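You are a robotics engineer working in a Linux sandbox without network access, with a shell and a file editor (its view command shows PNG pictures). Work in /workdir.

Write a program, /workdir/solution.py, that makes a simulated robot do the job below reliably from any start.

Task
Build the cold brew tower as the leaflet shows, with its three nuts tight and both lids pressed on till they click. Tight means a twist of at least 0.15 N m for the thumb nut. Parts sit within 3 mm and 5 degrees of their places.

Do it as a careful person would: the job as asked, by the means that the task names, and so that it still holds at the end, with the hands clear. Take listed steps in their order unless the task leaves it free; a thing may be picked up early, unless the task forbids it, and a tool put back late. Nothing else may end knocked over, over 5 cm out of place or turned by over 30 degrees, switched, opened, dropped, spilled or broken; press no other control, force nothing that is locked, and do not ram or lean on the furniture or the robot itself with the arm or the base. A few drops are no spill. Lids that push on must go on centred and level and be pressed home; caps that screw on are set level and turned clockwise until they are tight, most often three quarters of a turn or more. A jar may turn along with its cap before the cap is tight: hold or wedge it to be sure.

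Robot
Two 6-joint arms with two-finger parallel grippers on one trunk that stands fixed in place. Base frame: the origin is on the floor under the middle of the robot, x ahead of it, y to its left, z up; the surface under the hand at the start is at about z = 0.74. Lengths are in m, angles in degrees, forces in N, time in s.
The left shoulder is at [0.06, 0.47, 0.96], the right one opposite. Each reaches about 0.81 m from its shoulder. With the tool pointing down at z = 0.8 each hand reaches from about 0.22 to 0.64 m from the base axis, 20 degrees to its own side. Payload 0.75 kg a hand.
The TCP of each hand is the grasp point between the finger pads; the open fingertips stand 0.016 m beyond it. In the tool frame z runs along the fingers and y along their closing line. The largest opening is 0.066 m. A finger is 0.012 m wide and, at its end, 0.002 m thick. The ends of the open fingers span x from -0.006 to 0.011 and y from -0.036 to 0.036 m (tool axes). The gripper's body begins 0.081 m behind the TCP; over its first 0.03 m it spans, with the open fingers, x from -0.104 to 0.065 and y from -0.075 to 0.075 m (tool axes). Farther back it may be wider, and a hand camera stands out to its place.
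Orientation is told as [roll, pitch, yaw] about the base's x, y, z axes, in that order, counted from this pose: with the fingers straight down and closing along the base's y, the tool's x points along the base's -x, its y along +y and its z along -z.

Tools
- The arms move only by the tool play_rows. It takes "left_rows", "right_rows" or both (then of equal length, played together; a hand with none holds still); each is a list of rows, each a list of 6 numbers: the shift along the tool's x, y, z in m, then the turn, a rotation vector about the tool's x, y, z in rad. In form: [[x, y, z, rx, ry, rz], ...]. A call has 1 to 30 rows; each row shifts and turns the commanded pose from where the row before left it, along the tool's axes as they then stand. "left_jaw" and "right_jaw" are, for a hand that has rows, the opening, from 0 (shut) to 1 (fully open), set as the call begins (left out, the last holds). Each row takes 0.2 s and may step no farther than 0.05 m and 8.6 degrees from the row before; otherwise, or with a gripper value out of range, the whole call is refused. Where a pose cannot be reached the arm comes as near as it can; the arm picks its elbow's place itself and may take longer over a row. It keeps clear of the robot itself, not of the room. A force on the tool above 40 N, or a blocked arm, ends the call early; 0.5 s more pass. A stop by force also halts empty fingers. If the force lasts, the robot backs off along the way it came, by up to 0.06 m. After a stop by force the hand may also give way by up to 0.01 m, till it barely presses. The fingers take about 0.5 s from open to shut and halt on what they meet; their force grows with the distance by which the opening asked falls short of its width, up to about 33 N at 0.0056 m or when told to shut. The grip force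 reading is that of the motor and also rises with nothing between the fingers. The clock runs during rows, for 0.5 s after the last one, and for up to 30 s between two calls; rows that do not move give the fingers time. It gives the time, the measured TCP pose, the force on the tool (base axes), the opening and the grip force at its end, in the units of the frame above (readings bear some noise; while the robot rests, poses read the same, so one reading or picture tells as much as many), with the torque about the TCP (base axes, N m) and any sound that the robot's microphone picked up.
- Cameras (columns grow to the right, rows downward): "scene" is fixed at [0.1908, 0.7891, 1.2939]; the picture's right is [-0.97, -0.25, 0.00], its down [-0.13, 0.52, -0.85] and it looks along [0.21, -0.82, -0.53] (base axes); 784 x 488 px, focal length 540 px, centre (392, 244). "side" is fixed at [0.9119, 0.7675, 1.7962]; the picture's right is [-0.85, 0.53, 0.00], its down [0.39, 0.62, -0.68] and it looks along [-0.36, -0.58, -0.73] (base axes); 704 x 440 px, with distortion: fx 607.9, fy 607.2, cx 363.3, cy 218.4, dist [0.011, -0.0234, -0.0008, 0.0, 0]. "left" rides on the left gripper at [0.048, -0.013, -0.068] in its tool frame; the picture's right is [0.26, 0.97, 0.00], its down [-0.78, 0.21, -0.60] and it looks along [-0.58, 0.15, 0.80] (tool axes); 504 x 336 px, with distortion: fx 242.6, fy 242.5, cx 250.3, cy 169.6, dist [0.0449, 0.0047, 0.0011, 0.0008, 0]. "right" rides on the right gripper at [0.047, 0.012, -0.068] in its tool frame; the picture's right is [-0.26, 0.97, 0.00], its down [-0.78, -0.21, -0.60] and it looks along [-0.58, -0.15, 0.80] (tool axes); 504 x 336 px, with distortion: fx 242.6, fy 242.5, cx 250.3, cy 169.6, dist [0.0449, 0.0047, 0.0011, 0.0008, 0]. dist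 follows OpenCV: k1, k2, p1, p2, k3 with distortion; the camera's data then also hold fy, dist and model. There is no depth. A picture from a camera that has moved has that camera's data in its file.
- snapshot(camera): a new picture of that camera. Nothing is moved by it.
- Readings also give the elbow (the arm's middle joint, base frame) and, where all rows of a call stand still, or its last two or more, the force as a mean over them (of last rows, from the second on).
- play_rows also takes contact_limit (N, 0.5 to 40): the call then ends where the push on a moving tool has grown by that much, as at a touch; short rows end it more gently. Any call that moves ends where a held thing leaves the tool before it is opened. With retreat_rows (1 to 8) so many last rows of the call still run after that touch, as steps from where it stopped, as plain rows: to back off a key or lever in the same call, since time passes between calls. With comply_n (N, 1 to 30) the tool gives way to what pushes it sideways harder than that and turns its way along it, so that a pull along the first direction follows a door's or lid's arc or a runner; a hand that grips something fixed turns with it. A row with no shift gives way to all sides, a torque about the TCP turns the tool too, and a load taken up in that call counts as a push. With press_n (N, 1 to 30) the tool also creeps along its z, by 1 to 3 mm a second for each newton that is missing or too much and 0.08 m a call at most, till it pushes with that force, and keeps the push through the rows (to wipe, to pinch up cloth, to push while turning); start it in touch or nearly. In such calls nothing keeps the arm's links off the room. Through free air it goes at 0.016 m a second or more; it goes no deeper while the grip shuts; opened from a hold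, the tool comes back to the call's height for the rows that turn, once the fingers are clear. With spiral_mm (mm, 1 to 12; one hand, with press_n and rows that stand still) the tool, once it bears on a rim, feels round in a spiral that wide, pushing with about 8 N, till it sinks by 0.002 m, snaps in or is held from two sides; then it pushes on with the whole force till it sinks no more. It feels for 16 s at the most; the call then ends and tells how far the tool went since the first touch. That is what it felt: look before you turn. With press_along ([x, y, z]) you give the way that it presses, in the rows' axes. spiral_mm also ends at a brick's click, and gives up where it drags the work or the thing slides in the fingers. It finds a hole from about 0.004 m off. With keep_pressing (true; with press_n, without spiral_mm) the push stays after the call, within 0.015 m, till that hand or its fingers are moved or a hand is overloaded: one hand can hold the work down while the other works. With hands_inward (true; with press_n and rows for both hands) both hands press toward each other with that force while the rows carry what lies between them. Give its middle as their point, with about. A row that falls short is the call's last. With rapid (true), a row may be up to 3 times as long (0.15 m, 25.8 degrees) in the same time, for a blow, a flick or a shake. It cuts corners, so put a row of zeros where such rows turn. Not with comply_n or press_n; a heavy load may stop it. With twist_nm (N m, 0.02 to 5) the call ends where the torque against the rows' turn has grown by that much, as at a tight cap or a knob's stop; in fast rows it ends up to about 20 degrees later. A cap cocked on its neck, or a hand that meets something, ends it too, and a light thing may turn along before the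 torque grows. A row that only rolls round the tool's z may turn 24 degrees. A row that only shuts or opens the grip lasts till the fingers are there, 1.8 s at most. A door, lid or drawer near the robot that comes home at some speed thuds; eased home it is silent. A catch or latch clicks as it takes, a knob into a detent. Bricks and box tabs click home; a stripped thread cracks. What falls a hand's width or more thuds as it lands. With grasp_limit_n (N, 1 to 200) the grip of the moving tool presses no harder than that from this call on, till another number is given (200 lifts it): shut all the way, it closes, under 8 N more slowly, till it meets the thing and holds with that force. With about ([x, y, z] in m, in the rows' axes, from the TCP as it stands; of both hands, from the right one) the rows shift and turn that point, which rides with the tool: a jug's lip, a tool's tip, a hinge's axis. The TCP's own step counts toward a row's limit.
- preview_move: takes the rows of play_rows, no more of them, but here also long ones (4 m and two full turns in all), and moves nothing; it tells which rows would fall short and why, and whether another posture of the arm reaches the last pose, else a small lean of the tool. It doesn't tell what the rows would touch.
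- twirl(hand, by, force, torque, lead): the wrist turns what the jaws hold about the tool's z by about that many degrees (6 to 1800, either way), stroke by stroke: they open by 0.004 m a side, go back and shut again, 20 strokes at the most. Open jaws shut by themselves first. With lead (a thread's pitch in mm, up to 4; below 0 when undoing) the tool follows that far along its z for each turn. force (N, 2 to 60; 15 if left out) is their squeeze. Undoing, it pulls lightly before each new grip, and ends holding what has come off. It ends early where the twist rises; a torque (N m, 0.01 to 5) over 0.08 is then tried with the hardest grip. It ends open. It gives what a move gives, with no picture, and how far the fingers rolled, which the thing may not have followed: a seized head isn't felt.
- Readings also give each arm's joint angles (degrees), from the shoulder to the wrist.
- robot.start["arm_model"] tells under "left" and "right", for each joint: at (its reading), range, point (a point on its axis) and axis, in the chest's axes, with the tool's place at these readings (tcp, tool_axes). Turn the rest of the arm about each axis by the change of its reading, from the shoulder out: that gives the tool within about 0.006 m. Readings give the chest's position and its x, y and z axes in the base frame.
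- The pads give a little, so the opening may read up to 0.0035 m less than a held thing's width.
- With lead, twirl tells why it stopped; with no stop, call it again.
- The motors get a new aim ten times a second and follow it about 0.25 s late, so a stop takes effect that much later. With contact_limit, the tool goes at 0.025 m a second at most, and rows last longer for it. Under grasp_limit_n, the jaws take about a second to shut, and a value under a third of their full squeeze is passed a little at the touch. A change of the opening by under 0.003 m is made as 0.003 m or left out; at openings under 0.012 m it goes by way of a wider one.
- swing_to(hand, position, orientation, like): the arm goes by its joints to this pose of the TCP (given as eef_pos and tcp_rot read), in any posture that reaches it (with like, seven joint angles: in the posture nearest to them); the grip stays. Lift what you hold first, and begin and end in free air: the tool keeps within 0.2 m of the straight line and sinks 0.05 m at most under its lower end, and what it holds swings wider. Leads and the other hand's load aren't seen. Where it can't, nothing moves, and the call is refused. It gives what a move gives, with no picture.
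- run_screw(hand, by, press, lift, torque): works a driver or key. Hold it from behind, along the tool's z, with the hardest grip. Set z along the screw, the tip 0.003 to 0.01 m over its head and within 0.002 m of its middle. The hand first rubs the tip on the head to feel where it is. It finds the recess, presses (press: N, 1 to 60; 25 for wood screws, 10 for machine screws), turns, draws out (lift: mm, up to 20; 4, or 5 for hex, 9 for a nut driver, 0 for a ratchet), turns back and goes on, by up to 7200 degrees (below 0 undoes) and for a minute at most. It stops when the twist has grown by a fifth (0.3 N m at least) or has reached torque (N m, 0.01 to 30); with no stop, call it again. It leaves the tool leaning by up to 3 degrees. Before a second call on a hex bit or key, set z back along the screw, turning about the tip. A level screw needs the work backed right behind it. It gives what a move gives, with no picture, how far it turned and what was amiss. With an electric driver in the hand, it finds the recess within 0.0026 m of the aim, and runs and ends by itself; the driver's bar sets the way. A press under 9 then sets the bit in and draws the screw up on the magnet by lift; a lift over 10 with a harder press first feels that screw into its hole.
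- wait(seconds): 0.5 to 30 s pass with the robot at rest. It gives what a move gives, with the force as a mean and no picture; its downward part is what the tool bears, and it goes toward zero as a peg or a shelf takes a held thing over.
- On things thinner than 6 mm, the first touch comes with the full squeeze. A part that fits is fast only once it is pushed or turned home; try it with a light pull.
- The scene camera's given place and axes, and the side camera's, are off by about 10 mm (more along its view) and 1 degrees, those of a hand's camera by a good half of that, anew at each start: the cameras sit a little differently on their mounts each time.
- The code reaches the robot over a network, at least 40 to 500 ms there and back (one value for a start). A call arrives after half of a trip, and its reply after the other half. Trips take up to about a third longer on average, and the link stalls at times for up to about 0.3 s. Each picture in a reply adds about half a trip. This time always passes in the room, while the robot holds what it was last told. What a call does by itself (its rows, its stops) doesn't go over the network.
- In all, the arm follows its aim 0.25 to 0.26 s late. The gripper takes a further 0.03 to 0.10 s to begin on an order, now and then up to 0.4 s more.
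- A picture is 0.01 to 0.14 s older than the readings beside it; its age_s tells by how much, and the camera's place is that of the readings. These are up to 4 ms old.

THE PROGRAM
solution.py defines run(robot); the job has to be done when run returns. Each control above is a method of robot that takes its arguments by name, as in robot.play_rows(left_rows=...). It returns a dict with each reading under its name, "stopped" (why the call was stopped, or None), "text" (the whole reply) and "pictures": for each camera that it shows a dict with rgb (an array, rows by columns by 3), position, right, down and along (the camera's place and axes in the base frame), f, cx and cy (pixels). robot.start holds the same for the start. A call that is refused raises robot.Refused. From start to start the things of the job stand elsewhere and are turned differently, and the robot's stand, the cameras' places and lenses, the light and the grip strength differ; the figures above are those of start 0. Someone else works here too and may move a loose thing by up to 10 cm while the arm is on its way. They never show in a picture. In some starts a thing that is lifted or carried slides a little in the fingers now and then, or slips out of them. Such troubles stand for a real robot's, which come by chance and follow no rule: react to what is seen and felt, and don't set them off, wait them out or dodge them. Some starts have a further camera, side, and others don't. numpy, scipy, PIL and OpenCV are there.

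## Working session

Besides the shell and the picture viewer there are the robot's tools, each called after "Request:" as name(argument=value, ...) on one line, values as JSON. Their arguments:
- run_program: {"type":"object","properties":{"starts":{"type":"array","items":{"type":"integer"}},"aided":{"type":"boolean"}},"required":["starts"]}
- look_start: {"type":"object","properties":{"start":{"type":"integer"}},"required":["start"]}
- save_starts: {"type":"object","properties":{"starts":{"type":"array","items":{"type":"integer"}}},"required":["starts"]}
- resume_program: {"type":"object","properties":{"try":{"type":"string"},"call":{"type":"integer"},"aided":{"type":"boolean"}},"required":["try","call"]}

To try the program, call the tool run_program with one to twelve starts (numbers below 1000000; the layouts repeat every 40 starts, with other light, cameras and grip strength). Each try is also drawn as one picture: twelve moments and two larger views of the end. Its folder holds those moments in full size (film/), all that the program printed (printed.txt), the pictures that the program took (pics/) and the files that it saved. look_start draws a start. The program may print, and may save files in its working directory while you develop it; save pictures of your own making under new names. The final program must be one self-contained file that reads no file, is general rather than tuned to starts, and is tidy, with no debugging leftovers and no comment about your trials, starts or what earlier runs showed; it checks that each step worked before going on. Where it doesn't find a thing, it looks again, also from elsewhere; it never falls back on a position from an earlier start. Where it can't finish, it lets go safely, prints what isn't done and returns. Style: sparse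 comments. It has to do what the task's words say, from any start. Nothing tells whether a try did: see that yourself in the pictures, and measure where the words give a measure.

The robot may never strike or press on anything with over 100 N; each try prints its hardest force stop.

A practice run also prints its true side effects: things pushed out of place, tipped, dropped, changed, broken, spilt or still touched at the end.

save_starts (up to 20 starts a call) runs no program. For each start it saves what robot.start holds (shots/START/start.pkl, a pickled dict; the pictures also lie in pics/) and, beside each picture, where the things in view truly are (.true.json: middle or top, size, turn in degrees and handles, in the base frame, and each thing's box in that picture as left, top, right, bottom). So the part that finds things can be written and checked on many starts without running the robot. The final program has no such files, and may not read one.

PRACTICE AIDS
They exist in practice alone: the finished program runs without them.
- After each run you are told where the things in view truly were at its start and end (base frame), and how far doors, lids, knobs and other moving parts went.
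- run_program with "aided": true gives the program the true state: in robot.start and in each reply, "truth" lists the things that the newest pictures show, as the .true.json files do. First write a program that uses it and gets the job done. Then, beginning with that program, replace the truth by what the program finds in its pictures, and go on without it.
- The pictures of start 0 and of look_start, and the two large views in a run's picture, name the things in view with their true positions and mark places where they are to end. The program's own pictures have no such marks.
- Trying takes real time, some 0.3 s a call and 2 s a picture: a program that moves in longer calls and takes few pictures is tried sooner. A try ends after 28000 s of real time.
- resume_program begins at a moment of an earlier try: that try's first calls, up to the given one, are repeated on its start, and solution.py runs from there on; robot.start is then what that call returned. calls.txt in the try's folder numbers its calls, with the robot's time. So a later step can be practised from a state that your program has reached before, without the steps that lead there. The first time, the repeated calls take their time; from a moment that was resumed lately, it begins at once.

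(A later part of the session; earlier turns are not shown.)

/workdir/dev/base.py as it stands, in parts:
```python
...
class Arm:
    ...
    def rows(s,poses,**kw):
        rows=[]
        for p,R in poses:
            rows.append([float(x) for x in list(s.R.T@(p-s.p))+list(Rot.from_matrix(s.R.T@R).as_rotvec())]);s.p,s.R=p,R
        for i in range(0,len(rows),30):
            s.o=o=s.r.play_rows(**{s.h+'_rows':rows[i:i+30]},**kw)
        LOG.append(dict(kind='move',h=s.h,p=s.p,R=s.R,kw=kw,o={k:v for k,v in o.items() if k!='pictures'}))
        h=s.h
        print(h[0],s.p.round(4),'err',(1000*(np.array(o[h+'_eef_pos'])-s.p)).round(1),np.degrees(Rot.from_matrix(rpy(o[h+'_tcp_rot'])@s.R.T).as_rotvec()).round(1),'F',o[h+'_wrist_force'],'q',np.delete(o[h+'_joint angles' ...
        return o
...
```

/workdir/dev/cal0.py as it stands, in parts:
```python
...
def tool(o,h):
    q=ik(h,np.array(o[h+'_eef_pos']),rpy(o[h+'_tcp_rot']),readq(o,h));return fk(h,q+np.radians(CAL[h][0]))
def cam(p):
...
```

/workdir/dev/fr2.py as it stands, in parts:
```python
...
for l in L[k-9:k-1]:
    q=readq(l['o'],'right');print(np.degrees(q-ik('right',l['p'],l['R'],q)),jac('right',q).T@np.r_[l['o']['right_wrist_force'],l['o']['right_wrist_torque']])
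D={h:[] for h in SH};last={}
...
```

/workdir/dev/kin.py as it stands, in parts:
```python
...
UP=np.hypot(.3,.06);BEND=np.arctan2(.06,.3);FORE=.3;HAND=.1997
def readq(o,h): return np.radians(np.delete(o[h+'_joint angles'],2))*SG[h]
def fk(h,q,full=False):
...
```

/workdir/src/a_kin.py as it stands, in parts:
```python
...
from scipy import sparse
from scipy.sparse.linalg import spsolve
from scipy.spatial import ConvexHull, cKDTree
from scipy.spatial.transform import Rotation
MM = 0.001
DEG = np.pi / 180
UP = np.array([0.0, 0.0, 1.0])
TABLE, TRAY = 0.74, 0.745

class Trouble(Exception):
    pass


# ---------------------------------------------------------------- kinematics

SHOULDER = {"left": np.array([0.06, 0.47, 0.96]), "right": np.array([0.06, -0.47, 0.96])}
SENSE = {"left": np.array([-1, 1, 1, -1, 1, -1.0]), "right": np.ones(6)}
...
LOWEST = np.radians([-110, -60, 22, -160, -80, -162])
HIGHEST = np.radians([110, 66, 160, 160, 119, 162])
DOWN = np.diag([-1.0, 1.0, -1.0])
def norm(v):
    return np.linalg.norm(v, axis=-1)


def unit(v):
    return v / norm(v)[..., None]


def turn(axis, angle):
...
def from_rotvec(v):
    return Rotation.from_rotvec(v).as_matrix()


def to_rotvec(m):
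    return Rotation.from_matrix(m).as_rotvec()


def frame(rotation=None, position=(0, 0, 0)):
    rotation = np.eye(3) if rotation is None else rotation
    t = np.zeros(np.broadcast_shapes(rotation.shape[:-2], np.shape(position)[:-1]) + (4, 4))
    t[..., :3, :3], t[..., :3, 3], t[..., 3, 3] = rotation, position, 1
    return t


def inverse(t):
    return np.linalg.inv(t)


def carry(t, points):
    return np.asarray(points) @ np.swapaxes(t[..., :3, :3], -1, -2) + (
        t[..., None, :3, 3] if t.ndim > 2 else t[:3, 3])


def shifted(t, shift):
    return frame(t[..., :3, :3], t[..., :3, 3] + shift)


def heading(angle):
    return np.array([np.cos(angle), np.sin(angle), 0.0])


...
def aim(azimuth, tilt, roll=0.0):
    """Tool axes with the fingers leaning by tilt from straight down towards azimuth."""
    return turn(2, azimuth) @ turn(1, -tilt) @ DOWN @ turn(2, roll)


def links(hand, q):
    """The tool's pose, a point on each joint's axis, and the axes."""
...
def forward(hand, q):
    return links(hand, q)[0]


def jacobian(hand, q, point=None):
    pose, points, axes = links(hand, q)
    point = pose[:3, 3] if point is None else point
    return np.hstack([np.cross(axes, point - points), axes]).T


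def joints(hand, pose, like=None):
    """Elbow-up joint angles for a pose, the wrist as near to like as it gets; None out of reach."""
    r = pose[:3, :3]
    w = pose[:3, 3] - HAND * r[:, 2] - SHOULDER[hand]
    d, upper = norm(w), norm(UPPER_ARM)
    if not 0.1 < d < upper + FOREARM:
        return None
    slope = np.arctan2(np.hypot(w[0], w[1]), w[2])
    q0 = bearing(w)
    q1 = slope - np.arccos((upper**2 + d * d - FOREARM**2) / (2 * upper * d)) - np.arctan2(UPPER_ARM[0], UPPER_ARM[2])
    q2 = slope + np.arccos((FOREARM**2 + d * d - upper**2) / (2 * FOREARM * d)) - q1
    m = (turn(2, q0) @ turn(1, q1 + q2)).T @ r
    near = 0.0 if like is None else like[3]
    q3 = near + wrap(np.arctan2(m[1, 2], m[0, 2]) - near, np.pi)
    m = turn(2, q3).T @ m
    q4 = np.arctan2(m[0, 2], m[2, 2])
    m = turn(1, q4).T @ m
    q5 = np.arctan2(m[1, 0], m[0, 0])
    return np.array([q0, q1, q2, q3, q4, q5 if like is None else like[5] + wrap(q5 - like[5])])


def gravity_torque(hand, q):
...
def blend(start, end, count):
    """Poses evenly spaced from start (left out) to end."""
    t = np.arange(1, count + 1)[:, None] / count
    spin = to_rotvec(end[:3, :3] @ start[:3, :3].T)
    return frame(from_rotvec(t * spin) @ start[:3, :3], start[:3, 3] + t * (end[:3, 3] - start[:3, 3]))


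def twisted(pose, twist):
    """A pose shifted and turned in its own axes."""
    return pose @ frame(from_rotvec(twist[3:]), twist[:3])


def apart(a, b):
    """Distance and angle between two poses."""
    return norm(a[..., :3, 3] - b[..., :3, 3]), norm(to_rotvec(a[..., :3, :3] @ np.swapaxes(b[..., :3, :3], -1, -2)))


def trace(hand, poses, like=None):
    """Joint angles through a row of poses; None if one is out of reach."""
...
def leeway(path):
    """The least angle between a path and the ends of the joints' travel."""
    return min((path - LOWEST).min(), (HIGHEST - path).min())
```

```bash
cd /workdir; python3 - <<'E'
import pickle
s=pickle.load(open('/workdir/shots/0/start.pkl','rb'))
print(s['arm_model']['right']['range'],s['arm_model']['left']['range'])
E
cat > src/b_space.py <<'E'


# ---------------------------------------------------------------- clearance

# Cross-sections (z, x from, x to, y from, y to) in mm, in the axes of the right tool.
FINGER = [(15.5, -1, 9, 0, 2), (0, -8, 13, 0, 10), (-20, -17, 20, 1, 19), (-40, -25, 27, 2, 25),
          (-55, -30, 29, 3, 28), (-81, -21, 20, 3, 28)]
PALM = [[(-79, -26, 24, -75, 75), (-100, -30, 27, -75, 75), (-109, -30, 20, -75, 75)],
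        [(-106, -40, 14, -20, 20), (-145, -43, 24, -27, 27), (-228, -30, 30, -32, 32)],
        [(-68, 55, 59, 4, 24), (-79, 44, 66, 4, 24), (-91, 48, 54, 4, 24)],
        [(-79, 20, 50, 8, 20), (-88, 20, 50, 8, 20)],
        [(-98, -110, -104, -23, 23), (-116, -121, -56, -23, 23), (-123, -123, -56, -23, 23), (-139, -92, -78, -23, 23)],
        [(-113, -70, -38, -16, 16), (-134, -70, -38, -16, 16)]]
FULLY_OPEN = 0.066
LINK_RADIUS = 0.04


def pieces(hand, width):
    half = width / MM / 2
    fingers = [[(z, x0, x1, side * (half + y0), side * (half + y1)) for z, x0, x1, y0, y1 in FINGER] for side in (1, -1)]
    mirror = np.array([1, 1, 1, 1, 1] if hand == "right" else [1, 1, 1, -1, -1])
    return [np.array(piece) * mirror * MM for piece in fingers + PALM]


def spaced(a, b, step):
    return np.linspace(a, b, int(np.ceil(np.max(np.abs(np.subtract(b, a))) / step)) + 1)


def skin(sections, step):
    points = []
    levels = np.vstack([spaced(a, b, step)[1:] for a, b in zip(sections, sections[1:])])
    for i, (z, x0, x1, y0, y1) in enumerate([sections[0], *levels]):
        x, y = np.meshgrid(spaced(x0, x1, step), spaced(y0, y1, step))
        outside = np.ones(x.shape, bool)
        outside[1:-1, 1:-1] = i in (0, len(levels))
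        points.append(np.column_stack([x[outside], y[outside], np.full(outside.sum(), z)]))
    return np.vstack(points)


@functools.lru_cache(None)
def hand_points(hand, width_mm, fine):
    steps = [0.005, 0.005, 0.009, 0.014, 0.008, 0.01, 0.009, 0.01] if fine else [0.02] * 8
    return np.vstack([skin(piece, step) for piece, step in zip(pieces(hand, width_mm * MM), steps)])


@functools.lru_cache(None)
def hand_planes(hand, width_mm):
    return [ConvexHull(skin(piece, 1.0)).equations for piece in pieces(hand, width_mm * MM)]


def gap_to_rings(points, rings):
    """Distance from points to upright rings, each (x, y, inner radius, outer radius, low, high)."""
    if not len(rings):
        return np.ones(points.shape[:-1])
    x, y, z = np.moveaxis(points.astype(np.float32), -1, 0)[..., None]
    cx, cy, inner, outer, low, high = np.asarray(rings, np.float32).T
    r = np.sqrt((x - cx) ** 2 + (y - cy) ** 2)
    return np.maximum(np.maximum(r - outer, inner - r), np.maximum(z - high, low - z)).min(-1)


def gap_to_segment(points, a, b):
    t = np.clip((points - a) @ (b - a) / ((b - a) @ (b - a)), 0, 1)
    return norm(points - a - t[..., None] * (b - a))


class Space:
    """What one arm has to keep clear of, as things stand now."""

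    def __init__(self, arm, rings, leaflet, width=None, load=True, other=True):
        self.hand, self.leaflet = arm.hand, leaflet
        self.rings = np.array([[*SHOULDER[h][:2], 0, 0.085, 0, 0.99] for h in SHOULDER] + list(rings))
        self.points = {fine: arm.points(fine, width, load) for fine in (True, False)}
        self.other = other and cKDTree(carry(arm.partner.pose, arm.partner.points(True)))
        self.other_links = links(arm.partner.hand, arm.partner.q)[1][[0, 2, 3]]

    def gap(self, points):
        x, y, z = np.moveaxis(points, -1, 0)
        centre, normal = self.leaflet
        behind = np.maximum((centre - points) @ normal, np.maximum(z - 1.01, np.abs(y - centre[1]) - 0.24))
        gap = np.minimum(np.minimum(z - TABLE + 0.006, behind), np.maximum(x - 0.215, z - 0.84))
        near = norm(self.rings[:, :2] - points.reshape(-1, 3)[:, :2].mean(0)) < self.rings[:, 3] + 0.33
        gap = np.minimum(gap, gap_to_rings(points, self.rings[near]))
        for a, b in zip(self.other_links, self.other_links[1:]):
            gap = np.minimum(gap, gap_to_segment(points, a, b) - LINK_RADIUS)
        if self.other:
            gap = np.minimum(gap, self.other.query(points, distance_upper_bound=0.08)[0])
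        return gap

    def clearance(self, q, fine=True):
        tool, (shoulder, _, elbow, wrist, _, _), _ = links(self.hand, q)
        points = carry(tool, self.points[fine])
        forearm = self.gap(np.linspace(elbow, wrist, 10)).min() - LINK_RADIUS
        own = gap_to_segment(points, shoulder, elbow).min() - LINK_RADIUS
        return min(self.gap(points).min(), forearm, own)

    def free(self, a, b, margin):
        """Whether the joints can go straight from a to b."""
        lever = np.array([0.75, 0.75, 0.55, 0.2, 0.22, 0.12]) @ np.abs(b - a)
        t = 0.0
        while t < 1:
            q = a + t * (b - a)
            gap = self.clearance(q, False) - 0.012
            if gap < margin:
                gap = self.clearance(q)
            if gap < margin:
                return False
            t += max(min(gap, 0.06) - margin / 2, 0.008) / max(lever, 1e-6)
        return True

    def route(self, start, goal):
        """Corners of a free path for the joints, both ends included."""
        ends = min(self.clearance(start), self.clearance(goal))
        margin = min(0.022, 0.8 * ends) if ends > 0 else ends - MM
        if self.free(start, goal, margin):
            return [start, goal]
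        trees = [[[start]], [[goal]]]
        for tree, height in itertools.product(trees, (0.04, 0.1, 0.18, 0.27)):
            root = tree[0][0]
            for back in (0.0, 0.4, 1.0):
                pose = forward(self.hand, root)
                q = joints(self.hand, shifted(pose, height * (UP - back * heading(root[0]))), root)
                if q is not None and leeway(q) > 0 and self.free(root, q, margin):
                    tree.append([root, q])
                    break
        pairs = sorted(itertools.product(*trees), key=lambda pair: len(pair[0]) + len(pair[1]))
        for out, back in pairs[1:]:
            if self.free(out[-1], back[-1], margin):
                return out + back[::-1]
        return self.wander(trees, margin)

    def wander(self, trees, margin):
        rng = np.random.default_rng(0)
        for step in range(600):
            mine, theirs = trees[step % 2], trees[1 - step % 2]
            wish = rng.uniform(LOWEST, HIGHEST) * [0.7, 0.7, 0.9, 0.6, 1, 0.7]
            branch = min(mine, key=lambda b: norm(b[-1] - wish))
            q = branch[-1] + (wish - branch[-1]) * min(1, rng.uniform(0.15, 1) / norm(wish - branch[-1]))
            if leeway(q) < 0 or not self.free(branch[-1], q, margin):
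                continue
            mine.append(branch + [q])
            meeting = min(theirs, key=lambda b: norm(b[-1] - q))
            if self.free(q, meeting[-1], margin):
                path = (mine[-1] + meeting[::-1])[::-1 if step % 2 else 1]
                short = path[:1]
                while len(path) > 1:
                    path = path[next(i for i in range(len(path) - 1, 0, -1)
                                     if i == 1 or self.free(path[0], path[i], margin)):]
                    short.append(path[0])
                return short
        raise Trouble(f"no free way for the {self.hand} arm")
E
cat > src/c_arm.py <<'E'


# ---------------------------------------------------------------- arms

SINGULAR = 7 * DEG


def from_reading(position, angles):
    return frame(Rotation.from_euler("xyz", angles, degrees=True).as_matrix() @ DOWN, position)


def lag(hand, q):
    """How far gravity carries each joint past its order, and how far friction holds it back."""
    load = gravity_torque(hand, q)
    sag = load * [0, 0.143, 0.15, 1.3, 0.5, 0] + [0, 0.25, 0, 0, 0, 0]
    band = np.abs(load) * [0, 0.0925, 0, 0, 0, 0] + [0.24, 0.05, 0.48, 0.1, 0.15, 0.5]
    return sag * DEG, band * DEG


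class Arm:
    """One arm, moved in terms of its true joint angles."""

    def __init__(self, robot, hand):
        self.robot, self.hand = robot, hand
        self.partner = self.load = self.order = None
        self.offset, self.push, self.extra = np.zeros(6), np.zeros(6), np.zeros((2, 6))
        self.heard = ""
        self.read(robot.start)
        self.mount = inverse(self.pose) @ camera_pose(robot.start["pictures"][hand])
        self.nominal_mount = self.mount

    @property
    def q(self):
        return self.reading + self.offset

    @property
    def pose(self):
        return forward(self.hand, self.q)

    def points(self, fine, width=None, load=True):
        points = hand_points(self.hand, round((self.width if width is None else width) / MM), fine)
        return np.vstack([points, carry(self.load.seat, self.load.shape.skin)]) if load and self.load else points

    def read(self, reply):
        q = np.radians(np.delete(reply[self.hand + "_joint angles"], 2)) * SENSE[self.hand]
        told, model = from_reading(reply[self.hand + "_eef_pos"], reply[self.hand + "_tcp_rot"]), forward(self.hand, q)
        miss = np.r_[told[:3, 3] - model[:3, 3], to_rotvec(told[:3, :3] @ model[:3, :3].T)]
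        weight = np.repeat([10.0, 1.0], 3)
        j = jacobian(self.hand, q) * weight[:, None]
        self.reading = q + np.linalg.solve(j.T @ j + np.eye(6), j.T @ (miss * weight))
        self.width = reply[self.hand + "_grip_width"]
        self.force = np.array(reply[self.hand + "_wrist_force"])

    def take(self, reply):
        self.read(reply)
        self.partner.read(reply)
        self.heard += " ".join(str(value) for key, value in reply.items() if "sound" in key or "hear" in key)
        amiss = reply["stopped"] or next((key for key in reply if "out of reach" in key), None)
        if amiss:
            self.order = None
            raise Halted(str(amiss))

    def orders(self, path):
        """Orders that bring the joints along a path in spite of sag and friction."""
        sag, band = lag(self.hand, path)
        at, orders = self.q, []
        for q, down, drag in zip(path, sag, band):
            moving = np.abs(q - at) > 0.045 * DEG
            wanted = np.where(q > at, drag + self.extra[0], -drag + self.extra[1])
            self.push = np.where(moving, wanted, self.push)
            at = np.where(moving, q, at)
            orders.append(at - self.offset - down + self.push)
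        return np.array(orders)

    def swing(self, q):
        order = self.orders(np.array([q]))[0]
        pose = forward(self.hand, order)
        angles = Rotation.from_matrix(pose[:3, :3] @ DOWN.T).as_euler("xyz", degrees=True)
        like = np.insert(np.degrees(order) * SENSE[self.hand], 2, 0)
        reply = self.robot.swing_to(hand=self.hand, position=pose[:3, 3].tolist(), orientation=angles.tolist(),
                                    like=like.tolist())
        self.order = order
        self.take(reply)

    def send(self, orders, **options):
        if self.order is None:
            self.swing(self.q)
        poses = [forward(self.hand, self.order)]
        for pose in forward(self.hand, orders):
            distance, angle = apart(poses[-1], pose)
            poses.extend(blend(poses[-1], pose, 1 + int(max(distance / 0.048, angle / (8.4 * DEG)))))
        steps = inverse(np.array(poses[:-1])) @ poses[1:]
        rows = np.hstack([steps[:, :3, 3], to_rotvec(steps[:, :3, :3])])
        self.order = orders[-1]
        for chunk in np.array_split(rows, 1 + (len(rows) - 1) // 30):
            self.take(self.robot.play_rows(**{self.hand + "_rows": chunk.tolist()}, **options))

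    def follow(self, path, speed=0.18):
        """Goes through a dense path of joint angles, easing in and out."""
        path = np.vstack([self.q, path])
        poses = forward(self.hand, path)
        distance, angle = apart(poses[:-1], poses[1:])
        effort = np.maximum(np.maximum(distance, 0.27 * angle), 0.2 * np.abs(np.diff(path, axis=0)).max(1))
        rows = np.r_[0, np.cumsum(effort / (0.2 * speed) + 1e-9)]
        count = int(rows[-1] + (2.5 if speed > 0.05 else 1))
        pace = np.minimum(np.minimum(np.arange(count) + 1, count - np.arange(count)), 3 if speed > 0.05 else 1)
        marks = np.cumsum(pace) / pace.sum() * rows[-1]
        self.send(self.orders(np.column_stack([np.interp(marks, rows, angles) for angles in path.T])))

    def go(self, goal, speed=0.18):
        """Straight in the joints; the stretch where the wrist is straight is left to swing_to."""
        start = self.q
        self.extra *= 0.5
        if start[4] * goal[4] < 0 or min(abs(start[4]), abs(goal[4])) < SINGULAR:
            line = np.linspace(start, goal, 100)
            inside = np.flatnonzero(np.abs(line[:, 4]) < SINGULAR)
            if inside[0] > 10:
                self.follow(line[:inside[0]], speed)
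            if inside[-1] > 85:
                return self.swing(goal)
            self.swing(line[inside[-1]])
        self.follow(np.linspace(self.q, goal, 30), speed)

    def line(self, goal, speed=0.08):
        """The tool goes straight to a pose."""
        distance, angle = apart(self.pose, goal)
        path = trace(self.hand, blend(self.pose, goal, 1 + int(max(distance / 0.005, angle / (2 * DEG)))), self.q)
        if path is None or leeway(path) < -2 * DEG:
            raise Trouble(f"out of the {self.hand} arm's reach")
        self.follow(path, speed)

    def settle(self, goal, within=0.5 * MM, tries=6):
        """Small moves till the tool is at the pose; tells whether it got there."""
        q = joints(self.hand, goal, self.q)
        if q is None:
            raise Trouble(f"out of the {self.hand} arm's reach")
        for attempt in range(tries + 1):
            distance, angle = apart(self.pose, goal)
            if distance < within and angle < within / 0.08 or attempt == tries:
                return distance < 2 * within
            before = self.q
            self.send(self.orders(np.array([q, q])))
            tried = np.abs(q - before) > 0.045 * DEG
            side = (q < before).astype(int)
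            self.extra[side, range(6)] += tried * np.clip(0.8 * (q - self.q), -0.25 * DEG, 0.25 * DEG)
            self.extra = np.clip(self.extra, -0.7 * DEG, 0.7 * DEG)

    def jaws(self, width, force=200.0):
        if self.order is None:
            self.swing(self.q)
        jaw = float(np.clip(width / FULLY_OPEN, 0, 1))
        self.take(self.robot.play_rows(**{self.hand + "_rows": [[0.0] * 6], self.hand + "_jaw": jaw},
                                       grasp_limit_n=force))

    def look(self):
        return View(self, self.robot.snapshot(camera=self.hand)["pictures"][self.hand])
E
python3 - <<'E'
s=open('/workdir/src/a_kin.py').read()
s=s.replace('''class Trouble(Exception):
    pass
''','''class Trouble(Exception):
    pass


class Halted(Trouble):
    pass
''')
open('/workdir/src/a_kin.py','w').write(s)
E
cat > src/d_view.py <<'E'


# ---------------------------------------------------------------- cameras

def camera_pose(picture):
    u, _, v = np.linalg.svd(np.column_stack([picture["right"], picture["down"], picture["along"]]))
    return frame(u @ v, picture["position"])


class View:
    """A picture of a hand's camera, with the state of both arms."""

    def __init__(self, arm, picture):
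        self.arm, self.rgb = arm, np.asarray(picture["rgb"])
        self.focal = np.array([picture["f"], picture.get("fy", picture["f"])])
        self.centre = np.array([picture["cx"], picture["cy"]])
        self.bend = np.asarray(picture.get("dist", np.zeros(5)), float)
        self.readings = {a.hand: a.reading for a in (arm, arm.partner)}
        self.widths = {a.hand: a.width for a in (arm, arm.partner)}
        self.play = np.zeros(6)
        self.locate()

    def locate(self):
        arm = self.arm
        self.tools = {a.hand: forward(a.hand, self.readings[a.hand] + a.offset) for a in (arm, arm.partner)}
        self.q = self.readings[arm.hand] + arm.offset + self.play
        self.pose = forward(arm.hand, self.q) @ arm.mount
        self.eye = self.pose[:3, 3]

    def project(self, points):
        """Pixels of points; those behind or far beside the camera end outside the picture."""
        p = (points - self.eye) @ self.pose[:3, :3]
        depth = np.maximum(p[..., 2], 0.5 * np.hypot(p[..., 0], p[..., 1]) + 1e-9)
        x, y = p[..., 0] / depth, p[..., 1] / depth
        k1, k2, p1, p2, k3 = self.bend
        r = x * x + y * y
        gain = 1 + r * (k1 + r * (k2 + r * k3))
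        return self.centre + self.focal * np.stack([x * gain + 2 * p1 * x * y + p2 * (r + 2 * x * x),
                                                    y * gain + 2 * p2 * x * y + p1 * (r + 2 * y * y)], -1)

    def straightened(self, pixels):
        matrix = np.column_stack([np.vstack([np.diag(self.focal), [0, 0]]), [*self.centre, 1]])
        return cv2.undistortPoints(np.reshape(pixels, (-1, 1, 2)).astype(float), matrix, self.bend).reshape(-1, 2)

    def onto(self, flat, centre, normal):
        """Where the rays through straightened pixels meet a plane."""
        rays = np.column_stack([flat, np.ones(len(flat))]) @ self.pose[:3, :3].T
        return self.eye + rays * ((centre - self.eye) @ normal / (rays @ normal))[:, None]

    def sample(self, image, pixels, order=cv2.INTER_LINEAR):
        grid = np.asarray(pixels, np.float32)
        return cv2.remap(image, grid if grid.ndim == 3 else grid[:, None], None, order).reshape(
            grid.shape[:-1] + image.shape[2:])


def sighting(arm, point, azimuth, slant, distance, roll=0.0, low=12 * DEG):
    """The tool's pose from which its camera sees a point, low off the picture's middle and so clear of the fingers.

    slant is the angle between the line of sight and straight down."""
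    sight = turn(1, low) @ arm.mount[:3, 2]
    axis = np.cross(sight, UP)
    axes = aim(azimuth, slant, roll)
    rotation = axes @ from_rotvec(unit(axis) * np.arcsin(norm(axis)))
    return frame(rotation, point - distance * axes[:, 2] - rotation @ arm.mount[:3, 3])


# ---------------------------------------------------------------- calibration on the leaflet

PRIOR = np.r_[np.full(6, 3 * DEG), np.full(3, 7 * MM), np.full(3, 0.6 * DEG)]
ENCODER = 0.035 * DEG


def camera_jacobian(arm, q):
    """The camera's shift and turn, in its own axes, for the joints' and the mount's errors."""
    pose = forward(arm.hand, q) @ arm.mount
    return np.hstack([np.kron(np.eye(2), pose[:3, :3].T) @ jacobian(arm.hand, q, pose[:3, 3]), np.eye(6)])


def skew(v):
    return np.cross(np.eye(3), v[..., None, :])


def telling_poses(arm, space, centre, count, rng):
    """Postures with the leaflet in view that together tell most about the arm's errors."""
    pool = []
    for azimuth, slant, distance, roll, aside in rng.uniform([-75, 25, 0.24, -65, -0.08], [75, 72, 0.5, 65, 0.08], (900, 5)):
        q = joints(arm.hand, sighting(arm, centre + [0, aside, 0], azimuth * DEG, slant * DEG, distance, roll * DEG))
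        if q is not None and leeway(q) > 8 * DEG and q[4] > 20 * DEG and space.clearance(q, False) > 0.02:
            pose = forward(arm.hand, q) @ arm.mount
            back, lever = pose[:3, :3].T, pose[:3, 3] - centre
            world = np.block([[back, -back @ skew(lever), (back @ lever)[:, None]], [0 * back, back, np.zeros((3, 1))]])
            j = camera_jacobian(arm, q)
            noise = ENCODER**2 * j[:, :6] @ j[:, :6].T + np.diag(np.repeat([0.2 * MM, 0.04 * DEG], 3) ** 2)
            j = np.hstack([j, world])
            pool.append((q, j.T @ np.linalg.solve(noise, j)))
    known, chosen = np.diag(np.r_[PRIOR**-2, np.ones(7)]), []
    for _ in range(min(count, len(pool))):
        q, gain = pool.pop(int(np.argmax([np.linalg.slogdet(known + gain)[1] for _, gain in pool])))
        known = known + gain
        chosen.append(q)
    tour = [arm.q]
    while chosen:
        tour.append(chosen.pop(int(np.argmin([np.abs(q - tour[-1]).max() for q in chosen]))))
    return tour[1:]


def grey_and_mask(view):
    grey = view.rgb.mean(2).astype(np.float32)
    dark = (grey < 0.4 * np.percentile(grey, 97)).astype(np.uint8)
    return grey, 1 - cv2.dilate(cv2.morphologyEx(dark, cv2.MORPH_OPEN, np.ones((7, 7))), np.ones((7, 7)))


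def matched_points(views, leaflet):
    """Sightings (view, point, straightened pixel) of features that two pictures share."""
    sift, found = cv2.SIFT_create(900, contrastThreshold=0.015), []
    for view in views:
        grey, mask = grey_and_mask(view)
        keys, codes = sift.detectAndCompute(grey.astype(np.uint8), mask)
        if len(keys) > 20:
            flat = view.straightened(np.array([key.pt for key in keys]) - 0.25)
            found.append((view, flat, np.sqrt(codes / codes.sum(1, keepdims=True))))
    sightings, points = {view: ([], []) for view in views}, []
    for (one, flat_a, codes_a), (two, flat_b, codes_b) in itertools.combinations(found, 2):
        alike = codes_a @ codes_b.T
        best = alike.argmax(1)
        second, first = np.sqrt(np.maximum(2 - 2 * np.partition(alike, -2, 1)[:, -2:], 0)).T
        a = np.flatnonzero((first < 0.8 * second) & (alike.argmax(0)[best] == np.arange(len(best))))
        if len(a) < 18:
            continue
        agree = cv2.findHomography(flat_a[a], flat_b[best[a]], cv2.RANSAC, 1.2 / one.focal[0])[1]
        a = a[agree.ravel() > 0] if agree is not None else []
        if len(a) < 18:
            continue
        a = a[np.linspace(0, len(a) - 1, 14).astype(int)]
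        here, there = one.onto(flat_a[a], *leaflet), two.onto(flat_b[best[a]], *leaflet)
        if np.median(norm(here - there)) < 0.15:
            for view, flat in ((one, flat_a[a]), (two, flat_b[best[a]])):
                sightings[view][0].extend(range(len(points), len(points) + len(a)))
                sightings[view][1].extend(flat)
            points.extend((here + there) / 2)
    return sightings, np.array(points)


def tracked_points(views, leaflet):
    """Sightings of corners in a mosaic of the leaflet, to a small part of a pixel."""
    centre, normal = leaflet
    across = unit(np.cross(normal, UP))
    axes = np.array([across, np.cross(normal, across)]) * MM
    size = np.array([520, 380])
    grid = centre + (np.dstack(np.meshgrid(*map(np.arange, size))) - size / 2) @ axes
    layers = []
    for view in views:
        pixels = view.project(grid)
        grey, mask = grey_and_mask(view)
        grey, mask = view.sample(grey, pixels, cv2.INTER_CUBIC), view.sample(mask, pixels, cv2.INTER_NEAREST)
        light = cv2.GaussianBlur(grey * mask, (0, 0), 8) / (cv2.GaussianBlur(mask * 1.0, (0, 0), 8) + 1e-6)
        reach = norm(grid - view.eye)
        grain = reach / view.focal[0] / MM / np.maximum((grid - view.eye) @ normal / reach, 0.05) ** 0.7
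        layers.append((((grey / (light + 5) - 1) * mask).astype(np.float32), mask, grain, grey))
    weights = [mask / grain**3 for _, mask, grain, _ in layers]
    mosaic, shade = (np.float32(sum(w * layer[k] for w, layer in zip(weights, layers)) / (sum(weights) + 1e-9)) for k in (0, 3))
    paper = (shade > 0.8 * np.percentile(shade, 90)).astype(np.uint8)
    paper = cv2.erode(cv2.morphologyEx(paper, cv2.MORPH_CLOSE, np.ones((41, 41))), np.ones((15, 15)))
    corners = cv2.goodFeaturesToTrack(mosaic, 300, 0.02, 12, mask=paper, blockSize=9)
    if corners is None:
        raise Trouble("the leaflet can't be made out")
    sightings = {}
    for view, (layer, mask, grain, _) in zip(views, layers):
        soft = cv2.GaussianBlur(mosaic, (0, 0), np.clip(0.6 * np.median(grain), 0.5, 3))
        pair = [np.clip(128 + 200 * image, 0, 255).astype(np.uint8) for image in (soft, layer)]
        moved, kept, _ = cv2.calcOpticalFlowPyrLK(*pair, corners, None, winSize=(21, 21), maxLevel=1, criteria=(3, 30, 0.005))
        whole = cv2.erode(mask, np.ones((25, 25)))
        ids = [i for i, (old, new) in enumerate(zip(corners[:, 0].tolist(), moved[:, 0].tolist()))
               if kept[i] and whole[int(old[1]), int(old[0])] and cv2.matchTemplate(
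                   cv2.getRectSubPix(soft, (21, 21), old), cv2.getRectSubPix(layer, (21, 21), new), cv2.TM_CCOEFF_NORMED) > 0.85]
        if len(ids) >= 12:
            sightings[view] = (ids, view.straightened(view.project(centre + (moved[ids, 0] - size / 2) @ axes)))
    return sightings, centre + (corners[:, 0] - size / 2) @ axes


def adjust(arms, sightings, points, scales):
    """Bundle adjustment of joint offsets, camera mounts and points; gives the points that fit well."""
    views = [view for view, (ids, _) in sightings.items() if len(ids)]
    if min(sum(view.arm is arm for view in views) for arm in arms) < 4:
        raise Trouble("the leaflet is seen too seldom")
    first, free = points.copy(), 24 + 6 * len(views)
    stiffness = np.r_[PRIOR, PRIOR, np.full(free - 24, ENCODER), np.full(points.size, 0.1)] ** -2
    for scale in scales:
        blocks, misses, fits = [], [], np.zeros(len(points))
        for k, view in enumerate(views):
            ids, flat = map(np.array, sightings[view])
            p = (points[ids] - view.eye) @ view.pose[:3, :3]
            seen = p[:, :2] / p[:, 2:]
            miss = (flat - seen) * view.focal[0]
            weight = (1 / np.hypot(scale, norm(miss)))[:, None]
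            np.add.at(fits, ids, norm(miss) < 2 * scale)
            slope = np.dstack([np.broadcast_to(np.eye(2), (len(p), 2, 2)), -seen]) * (view.focal[0] * weight / p[:, 2:])[..., None]
            camera = np.dstack([-slope, slope @ skew(p)]) @ camera_jacobian(view.arm, view.q)
            values = np.dstack([camera, camera[..., :6], slope @ view.pose[:3, :3].T]).reshape(-1, 21)
            own = np.r_[12 * arms.index(view.arm) + np.arange(12), 24 + 6 * k + np.arange(6)]
            columns = np.repeat(np.column_stack([np.tile(own, (len(p), 1)), free + 3 * ids[:, None] + np.arange(3)]), 2, 0)
            blocks.append(sparse.csr_matrix((values.ravel(), columns.ravel(), 21 * np.arange(len(values) + 1)),
                                            (len(values), len(stiffness))))
            misses.append((miss * weight).ravel())
        drift = [inverse(arm.nominal_mount) @ arm.mount for arm in arms]
        state = np.concatenate([np.r_[arm.offset, d[:3, 3], to_rotvec(d[:3, :3])] for arm, d in zip(arms, drift)]
                               + [view.play for view in views] + [(points - first).ravel()])
        j = sparse.vstack(blocks)
        step = spsolve((j.T @ j + sparse.diags(stiffness)).tocsc(), j.T @ np.concatenate(misses) - stiffness * state)
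        for arm, change in zip(arms, step[:24].reshape(2, 12)):
            arm.offset, arm.mount = arm.offset + change[:6], twisted(arm.mount, change[6:])
        for view, change in zip(views, step[24:free].reshape(-1, 6)):
            view.play = view.play + change
        for view in sightings:
            view.locate()
        points = points + step[free:].reshape(-1, 3)
    return points[fits >= 2], np.sqrt(np.mean([view.play**2 for view in views]))


def plane_through(points, centre, normal):
    for slack in (0.06, 0.02, 0.008, 0.003):
        near = points[np.abs((points - centre) @ normal) < slack]
        if len(near) < 40:
            raise Trouble("the leaflet can't be made out")
        centre = near.mean(0)
        normal = np.linalg.svd(near - centre, full_matrices=False)[2][2]
    middle = np.percentile(near, [2, 98], axis=0).mean(0)
    return middle - normal * ((middle - centre) @ normal), normal * np.sign(normal[0])


def calibrate(arms, views, leaflet):
    """Finds the arms' and cameras' errors; gives the leaflet's middle and normal."""
    points, _ = adjust(arms, *matched_points(views, leaflet), scales=(20, 10, 5, 3, 2, 1, 1, 0.5, 0.5))
    leaflet = plane_through(points, np.median(points, 0), leaflet[1])
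    for _ in range(2):
        points, play = adjust(arms, *tracked_points(views, leaflet), scales=(1, 0.4, 0.2, 0.2))
        leaflet = plane_through(points, *leaflet)
    if play > 1.5 * ENCODER:
        raise Trouble("the cameras and the joints don't agree")
    return leaflet
E
cat > dev/t_cal.py <<'E'
import pickle,time,glob,sys
for f in sorted(glob.glob('/workdir/src/[a-d]_*.py')): exec(open(f).read())
np.set_printoptions(precision=2,suppress=True,linewidth=200)
class R: start=pickle.load(open('/workdir/shots/0/start.pkl','rb'))
P=[l for l in pickle.load(open('/workdir/runs/005_start0/log.pkl','rb')) if l['kind']=='pic' and l['tag']=='cal']
for seed in range(3):
    A={h:Arm(R,h) for h in SHOULDER};A['left'].partner=A['right'];A['right'].partner=A['left']
    V=[]
    for p in P[seed::3]:
        for a in A.values(): a.read(p['o'])
        V.append(View(A[p['cam']],p['pic']))
    t=time.time()
    lf=calibrate(list(A.values()),V,(np.array([.81,-.08,.87]),unit(np.array([.87,0,-.5]))))
    print(time.time()-t,lf,np.degrees(np.std([v.play for v in V],0))*100)
    for a in A.values():
        d=inverse(a.nominal_mount)@a.mount
        print(np.degrees(a.offset),a.mount[:3,3]*1000,np.degrees(to_rotvec(d[:3,:3])))
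E
python3 dev/t_cal.py
```

```text
[[-175.0, 175.0], [-104.0, 70.0], [0.0, 0.0], [2.0, 178.0], [-175.0, 175.0], [-105.0, 126.0], [-175.0, 175.0]] [[-175.0, 175.0], [-104.0, 70.0], [0.0, 0.0], [2.0, 178.0], [-175.0, 175.0], [-105.0, 126.0], [-175.0, 175.0]]
190.92142868041992 (array([ 0.76, -0.06,  0.88]), array([ 0.86,  0.02, -0.5 ])) [1.32 1.97 1.48 1.49 1.06 0.76]
[ 0.07  0.25 -0.25  1.42  2.25  2.2 ] [ 48.62 -13.13 -64.55] [-0.51  0.07  0.16]
[ 0.05  0.3  -0.44  1.4  -0.48 -4.4 ] [ 39.08  19.01 -63.48] [-0.76  0.04 -0.26]
163.37690448760986 (array([ 0.76, -0.06,  0.88]), array([ 0.87,  0.02, -0.5 ])) [1.16 1.26 0.95 1.42 0.96 1.03]
[ 0.12  0.13 -0.13  1.46  2.14  2.23] [ 48.4  -13.35 -63.98] [-0.53  0.08  0.18]
[ 0.05  0.23 -0.43  1.39 -0.49 -4.38] [ 38.54  19.22 -63.21] [-0.74  0.03 -0.27]
44.200467586517334 (array([ 0.76, -0.06,  0.88]), array([ 0.87,  0.02, -0.5 ])) [1.47 1.1  0.96 1.08 0.78 0.92]
[ 0.09  0.34 -0.29  1.45  2.16  2.2 ] [ 48.29 -13.58 -64.4 ] [-0.53  0.06  0.16]
[ 0.02  0.27 -0.46  1.4  -0.45 -4.42] [ 38.76  18.75 -62.96] [-0.79  0.01 -0.29]
```

```bash
cd /workdir; python3 - <<'E'
s=open('src/d_view.py').read()
s=s.replace('''        step = spsolve((j.T @ j + sparse.diags(stiffness)).tocsc(), j.T @ np.concatenate(misses) - stiffness * state)
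''','''        step = solve_bundle(j.T @ j + sparse.diags(stiffness), j.T @ np.concatenate(misses) - stiffness * state, free)
''')
s=s.replace('''def adjust(arms''','''def solve_bundle(normal, right, free):
    """Solves normal equations whose unknowns after the first free ones are points that don't share terms."""
    normal = normal.tocsr()
    points, mixed = normal[free:, free:].tobsr((3, 3)), normal[free:, :free]
    points.data = np.linalg.inv(points.data)
    carried = points @ mixed
    head = np.linalg.solve((normal[:free, :free] - mixed.T @ carried).toarray(), right[:free] - carried.T @ right[free:])
    return np.r_[head, points @ right[free:] - carried @ head]


def adjust(arms''')
open('src/d_view.py','w').write(s)
s=open('src/a_kin.py').read()
s=s.replace('from scipy.sparse.linalg import spsolve\n','')
open('src/a_kin.py','w').write(s)
E
python3 -m cProfile -s cumtime dev/t_cal.py | head -40 | cut -c1-150
```

```text
6.12133526802063 (array([ 0.76, -0.06,  0.88]), array([ 0.86,  0.02, -0.5 ])) [1.32 1.97 1.48 1.49 1.06 0.76]
[ 0.07  0.25 -0.25  1.42  2.25  2.2 ] [ 48.62 -13.13 -64.55] [-0.51  0.07  0.16]
[ 0.05  0.3  -0.44  1.4  -0.48 -4.4 ] [ 39.08  19.01 -63.48] [-0.76  0.04 -0.26]
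5.632263422012329 (array([ 0.76, -0.06,  0.88]), array([ 0.87,  0.02, -0.5 ])) [1.16 1.26 0.95 1.42 0.96 1.03]
[ 0.12  0.13 -0.13  1.46  2.14  2.23] [ 48.4  -13.35 -63.98] [-0.53  0.08  0.18]
[ 0.05  0.23 -0.43  1.39 -0.49 -4.38] [ 38.54  19.22 -63.21] [-0.74  0.03 -0.27]
4.8653459548950195 (array([ 0.76, -0.06,  0.88]), array([ 0.87,  0.02, -0.5 ])) [1.47 1.1  0.96 1.08 0.78 0.92]
[ 0.09  0.34 -0.29  1.45  2.16  2.2 ] [ 48.29 -13.58 -64.4 ] [-0.53  0.06  0.16]
[ 0.02  0.27 -0.46  1.4  -0.45 -4.42] [ 38.76  18.75 -62.96] [-0.79  0.01 -0.29]
         2032393 function calls (2016487 primitive calls) in 17.126 seconds

   Ordered by: cumulative time

   ncalls  tottime  percall  cumtime  percall filename:lineno(function)
    381/1    0.013    0.000   17.181   17.181 {built-in method builtins.exec}
        1    0.004    0.004   17.181   17.181 t_cal.py:1(<module>)
        3    0.030    0.010   16.619    5.540 <string>:241(calibrate)
        6    0.759    0.126    7.381    1.230 <string>:144(tracked_points)
        3    0.375    0.125    6.757    2.252 <string>:113(matched_points)
       80    2.667    0.033    2.667    0.033 {method 'detectAndCompute' of 'cv2.Feature2D' objects}
      813    2.632    0.003    2.632    0.003 {findHomography}
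        9    0.187    0.021    2.443    0.271 <string>:191(adjust)
    16107    1.951    0.000    1.951    0.000 {matchTemplate}
      480    1.380    0.003    1.380    0.003 {GaussianBlur}
      304    1.147    0.004    1.184    0.004 <string>:30(project)
    12936    1.112    0.000    1.112    0.000 {method 'reduce' of 'numpy.ufunc' objects}
       56    0.003    0.000    1.105    0.020 __init__.py:1(<module>)
      357    0.001    0.000    0.989    0.003 _base.py:904(__matmul__)
      357    0.001    0.000    0.986    0.003 _base.py:773(_matmul_dispatch)
      240    0.013    0.000    0.924    0.004 <string>:107(grey_and_mask)
       51    0.010    0.000    0.885    0.017 <string>:181(solve_bundle)
      102    0.002    0.000    0.857    0.008 _compressed.py:415(_matmul_sparse)
     1035    0.025    0.000    0.656    0.001 _methods.py:117(_mean)
      285    0.001    0.000    0.645    0.002 {method 'mean' of 'numpy.ndarray' objects}
     2023    0.607    0.000    0.607    0.000 {method 'partition' of 'numpy.ndarray' objects}
     3285    0.007    0.000    0.572    0.000 <string>:35(norm)
     3285    0.093    0.000    0.565    0.000 _linalg.py:2623(norm)
     1768    0.003    0.000    0.533    0.000 fromnumeric.py:757(partition)
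      102    0.452    0.004    0.452    0.004 {built-in method scipy.sparse._sparsetools.csr_matmat}
    469/6    0.002    0.000    0.431    0.072 <frozen importlib._bootstrap>:1349(_find_and_load)
```

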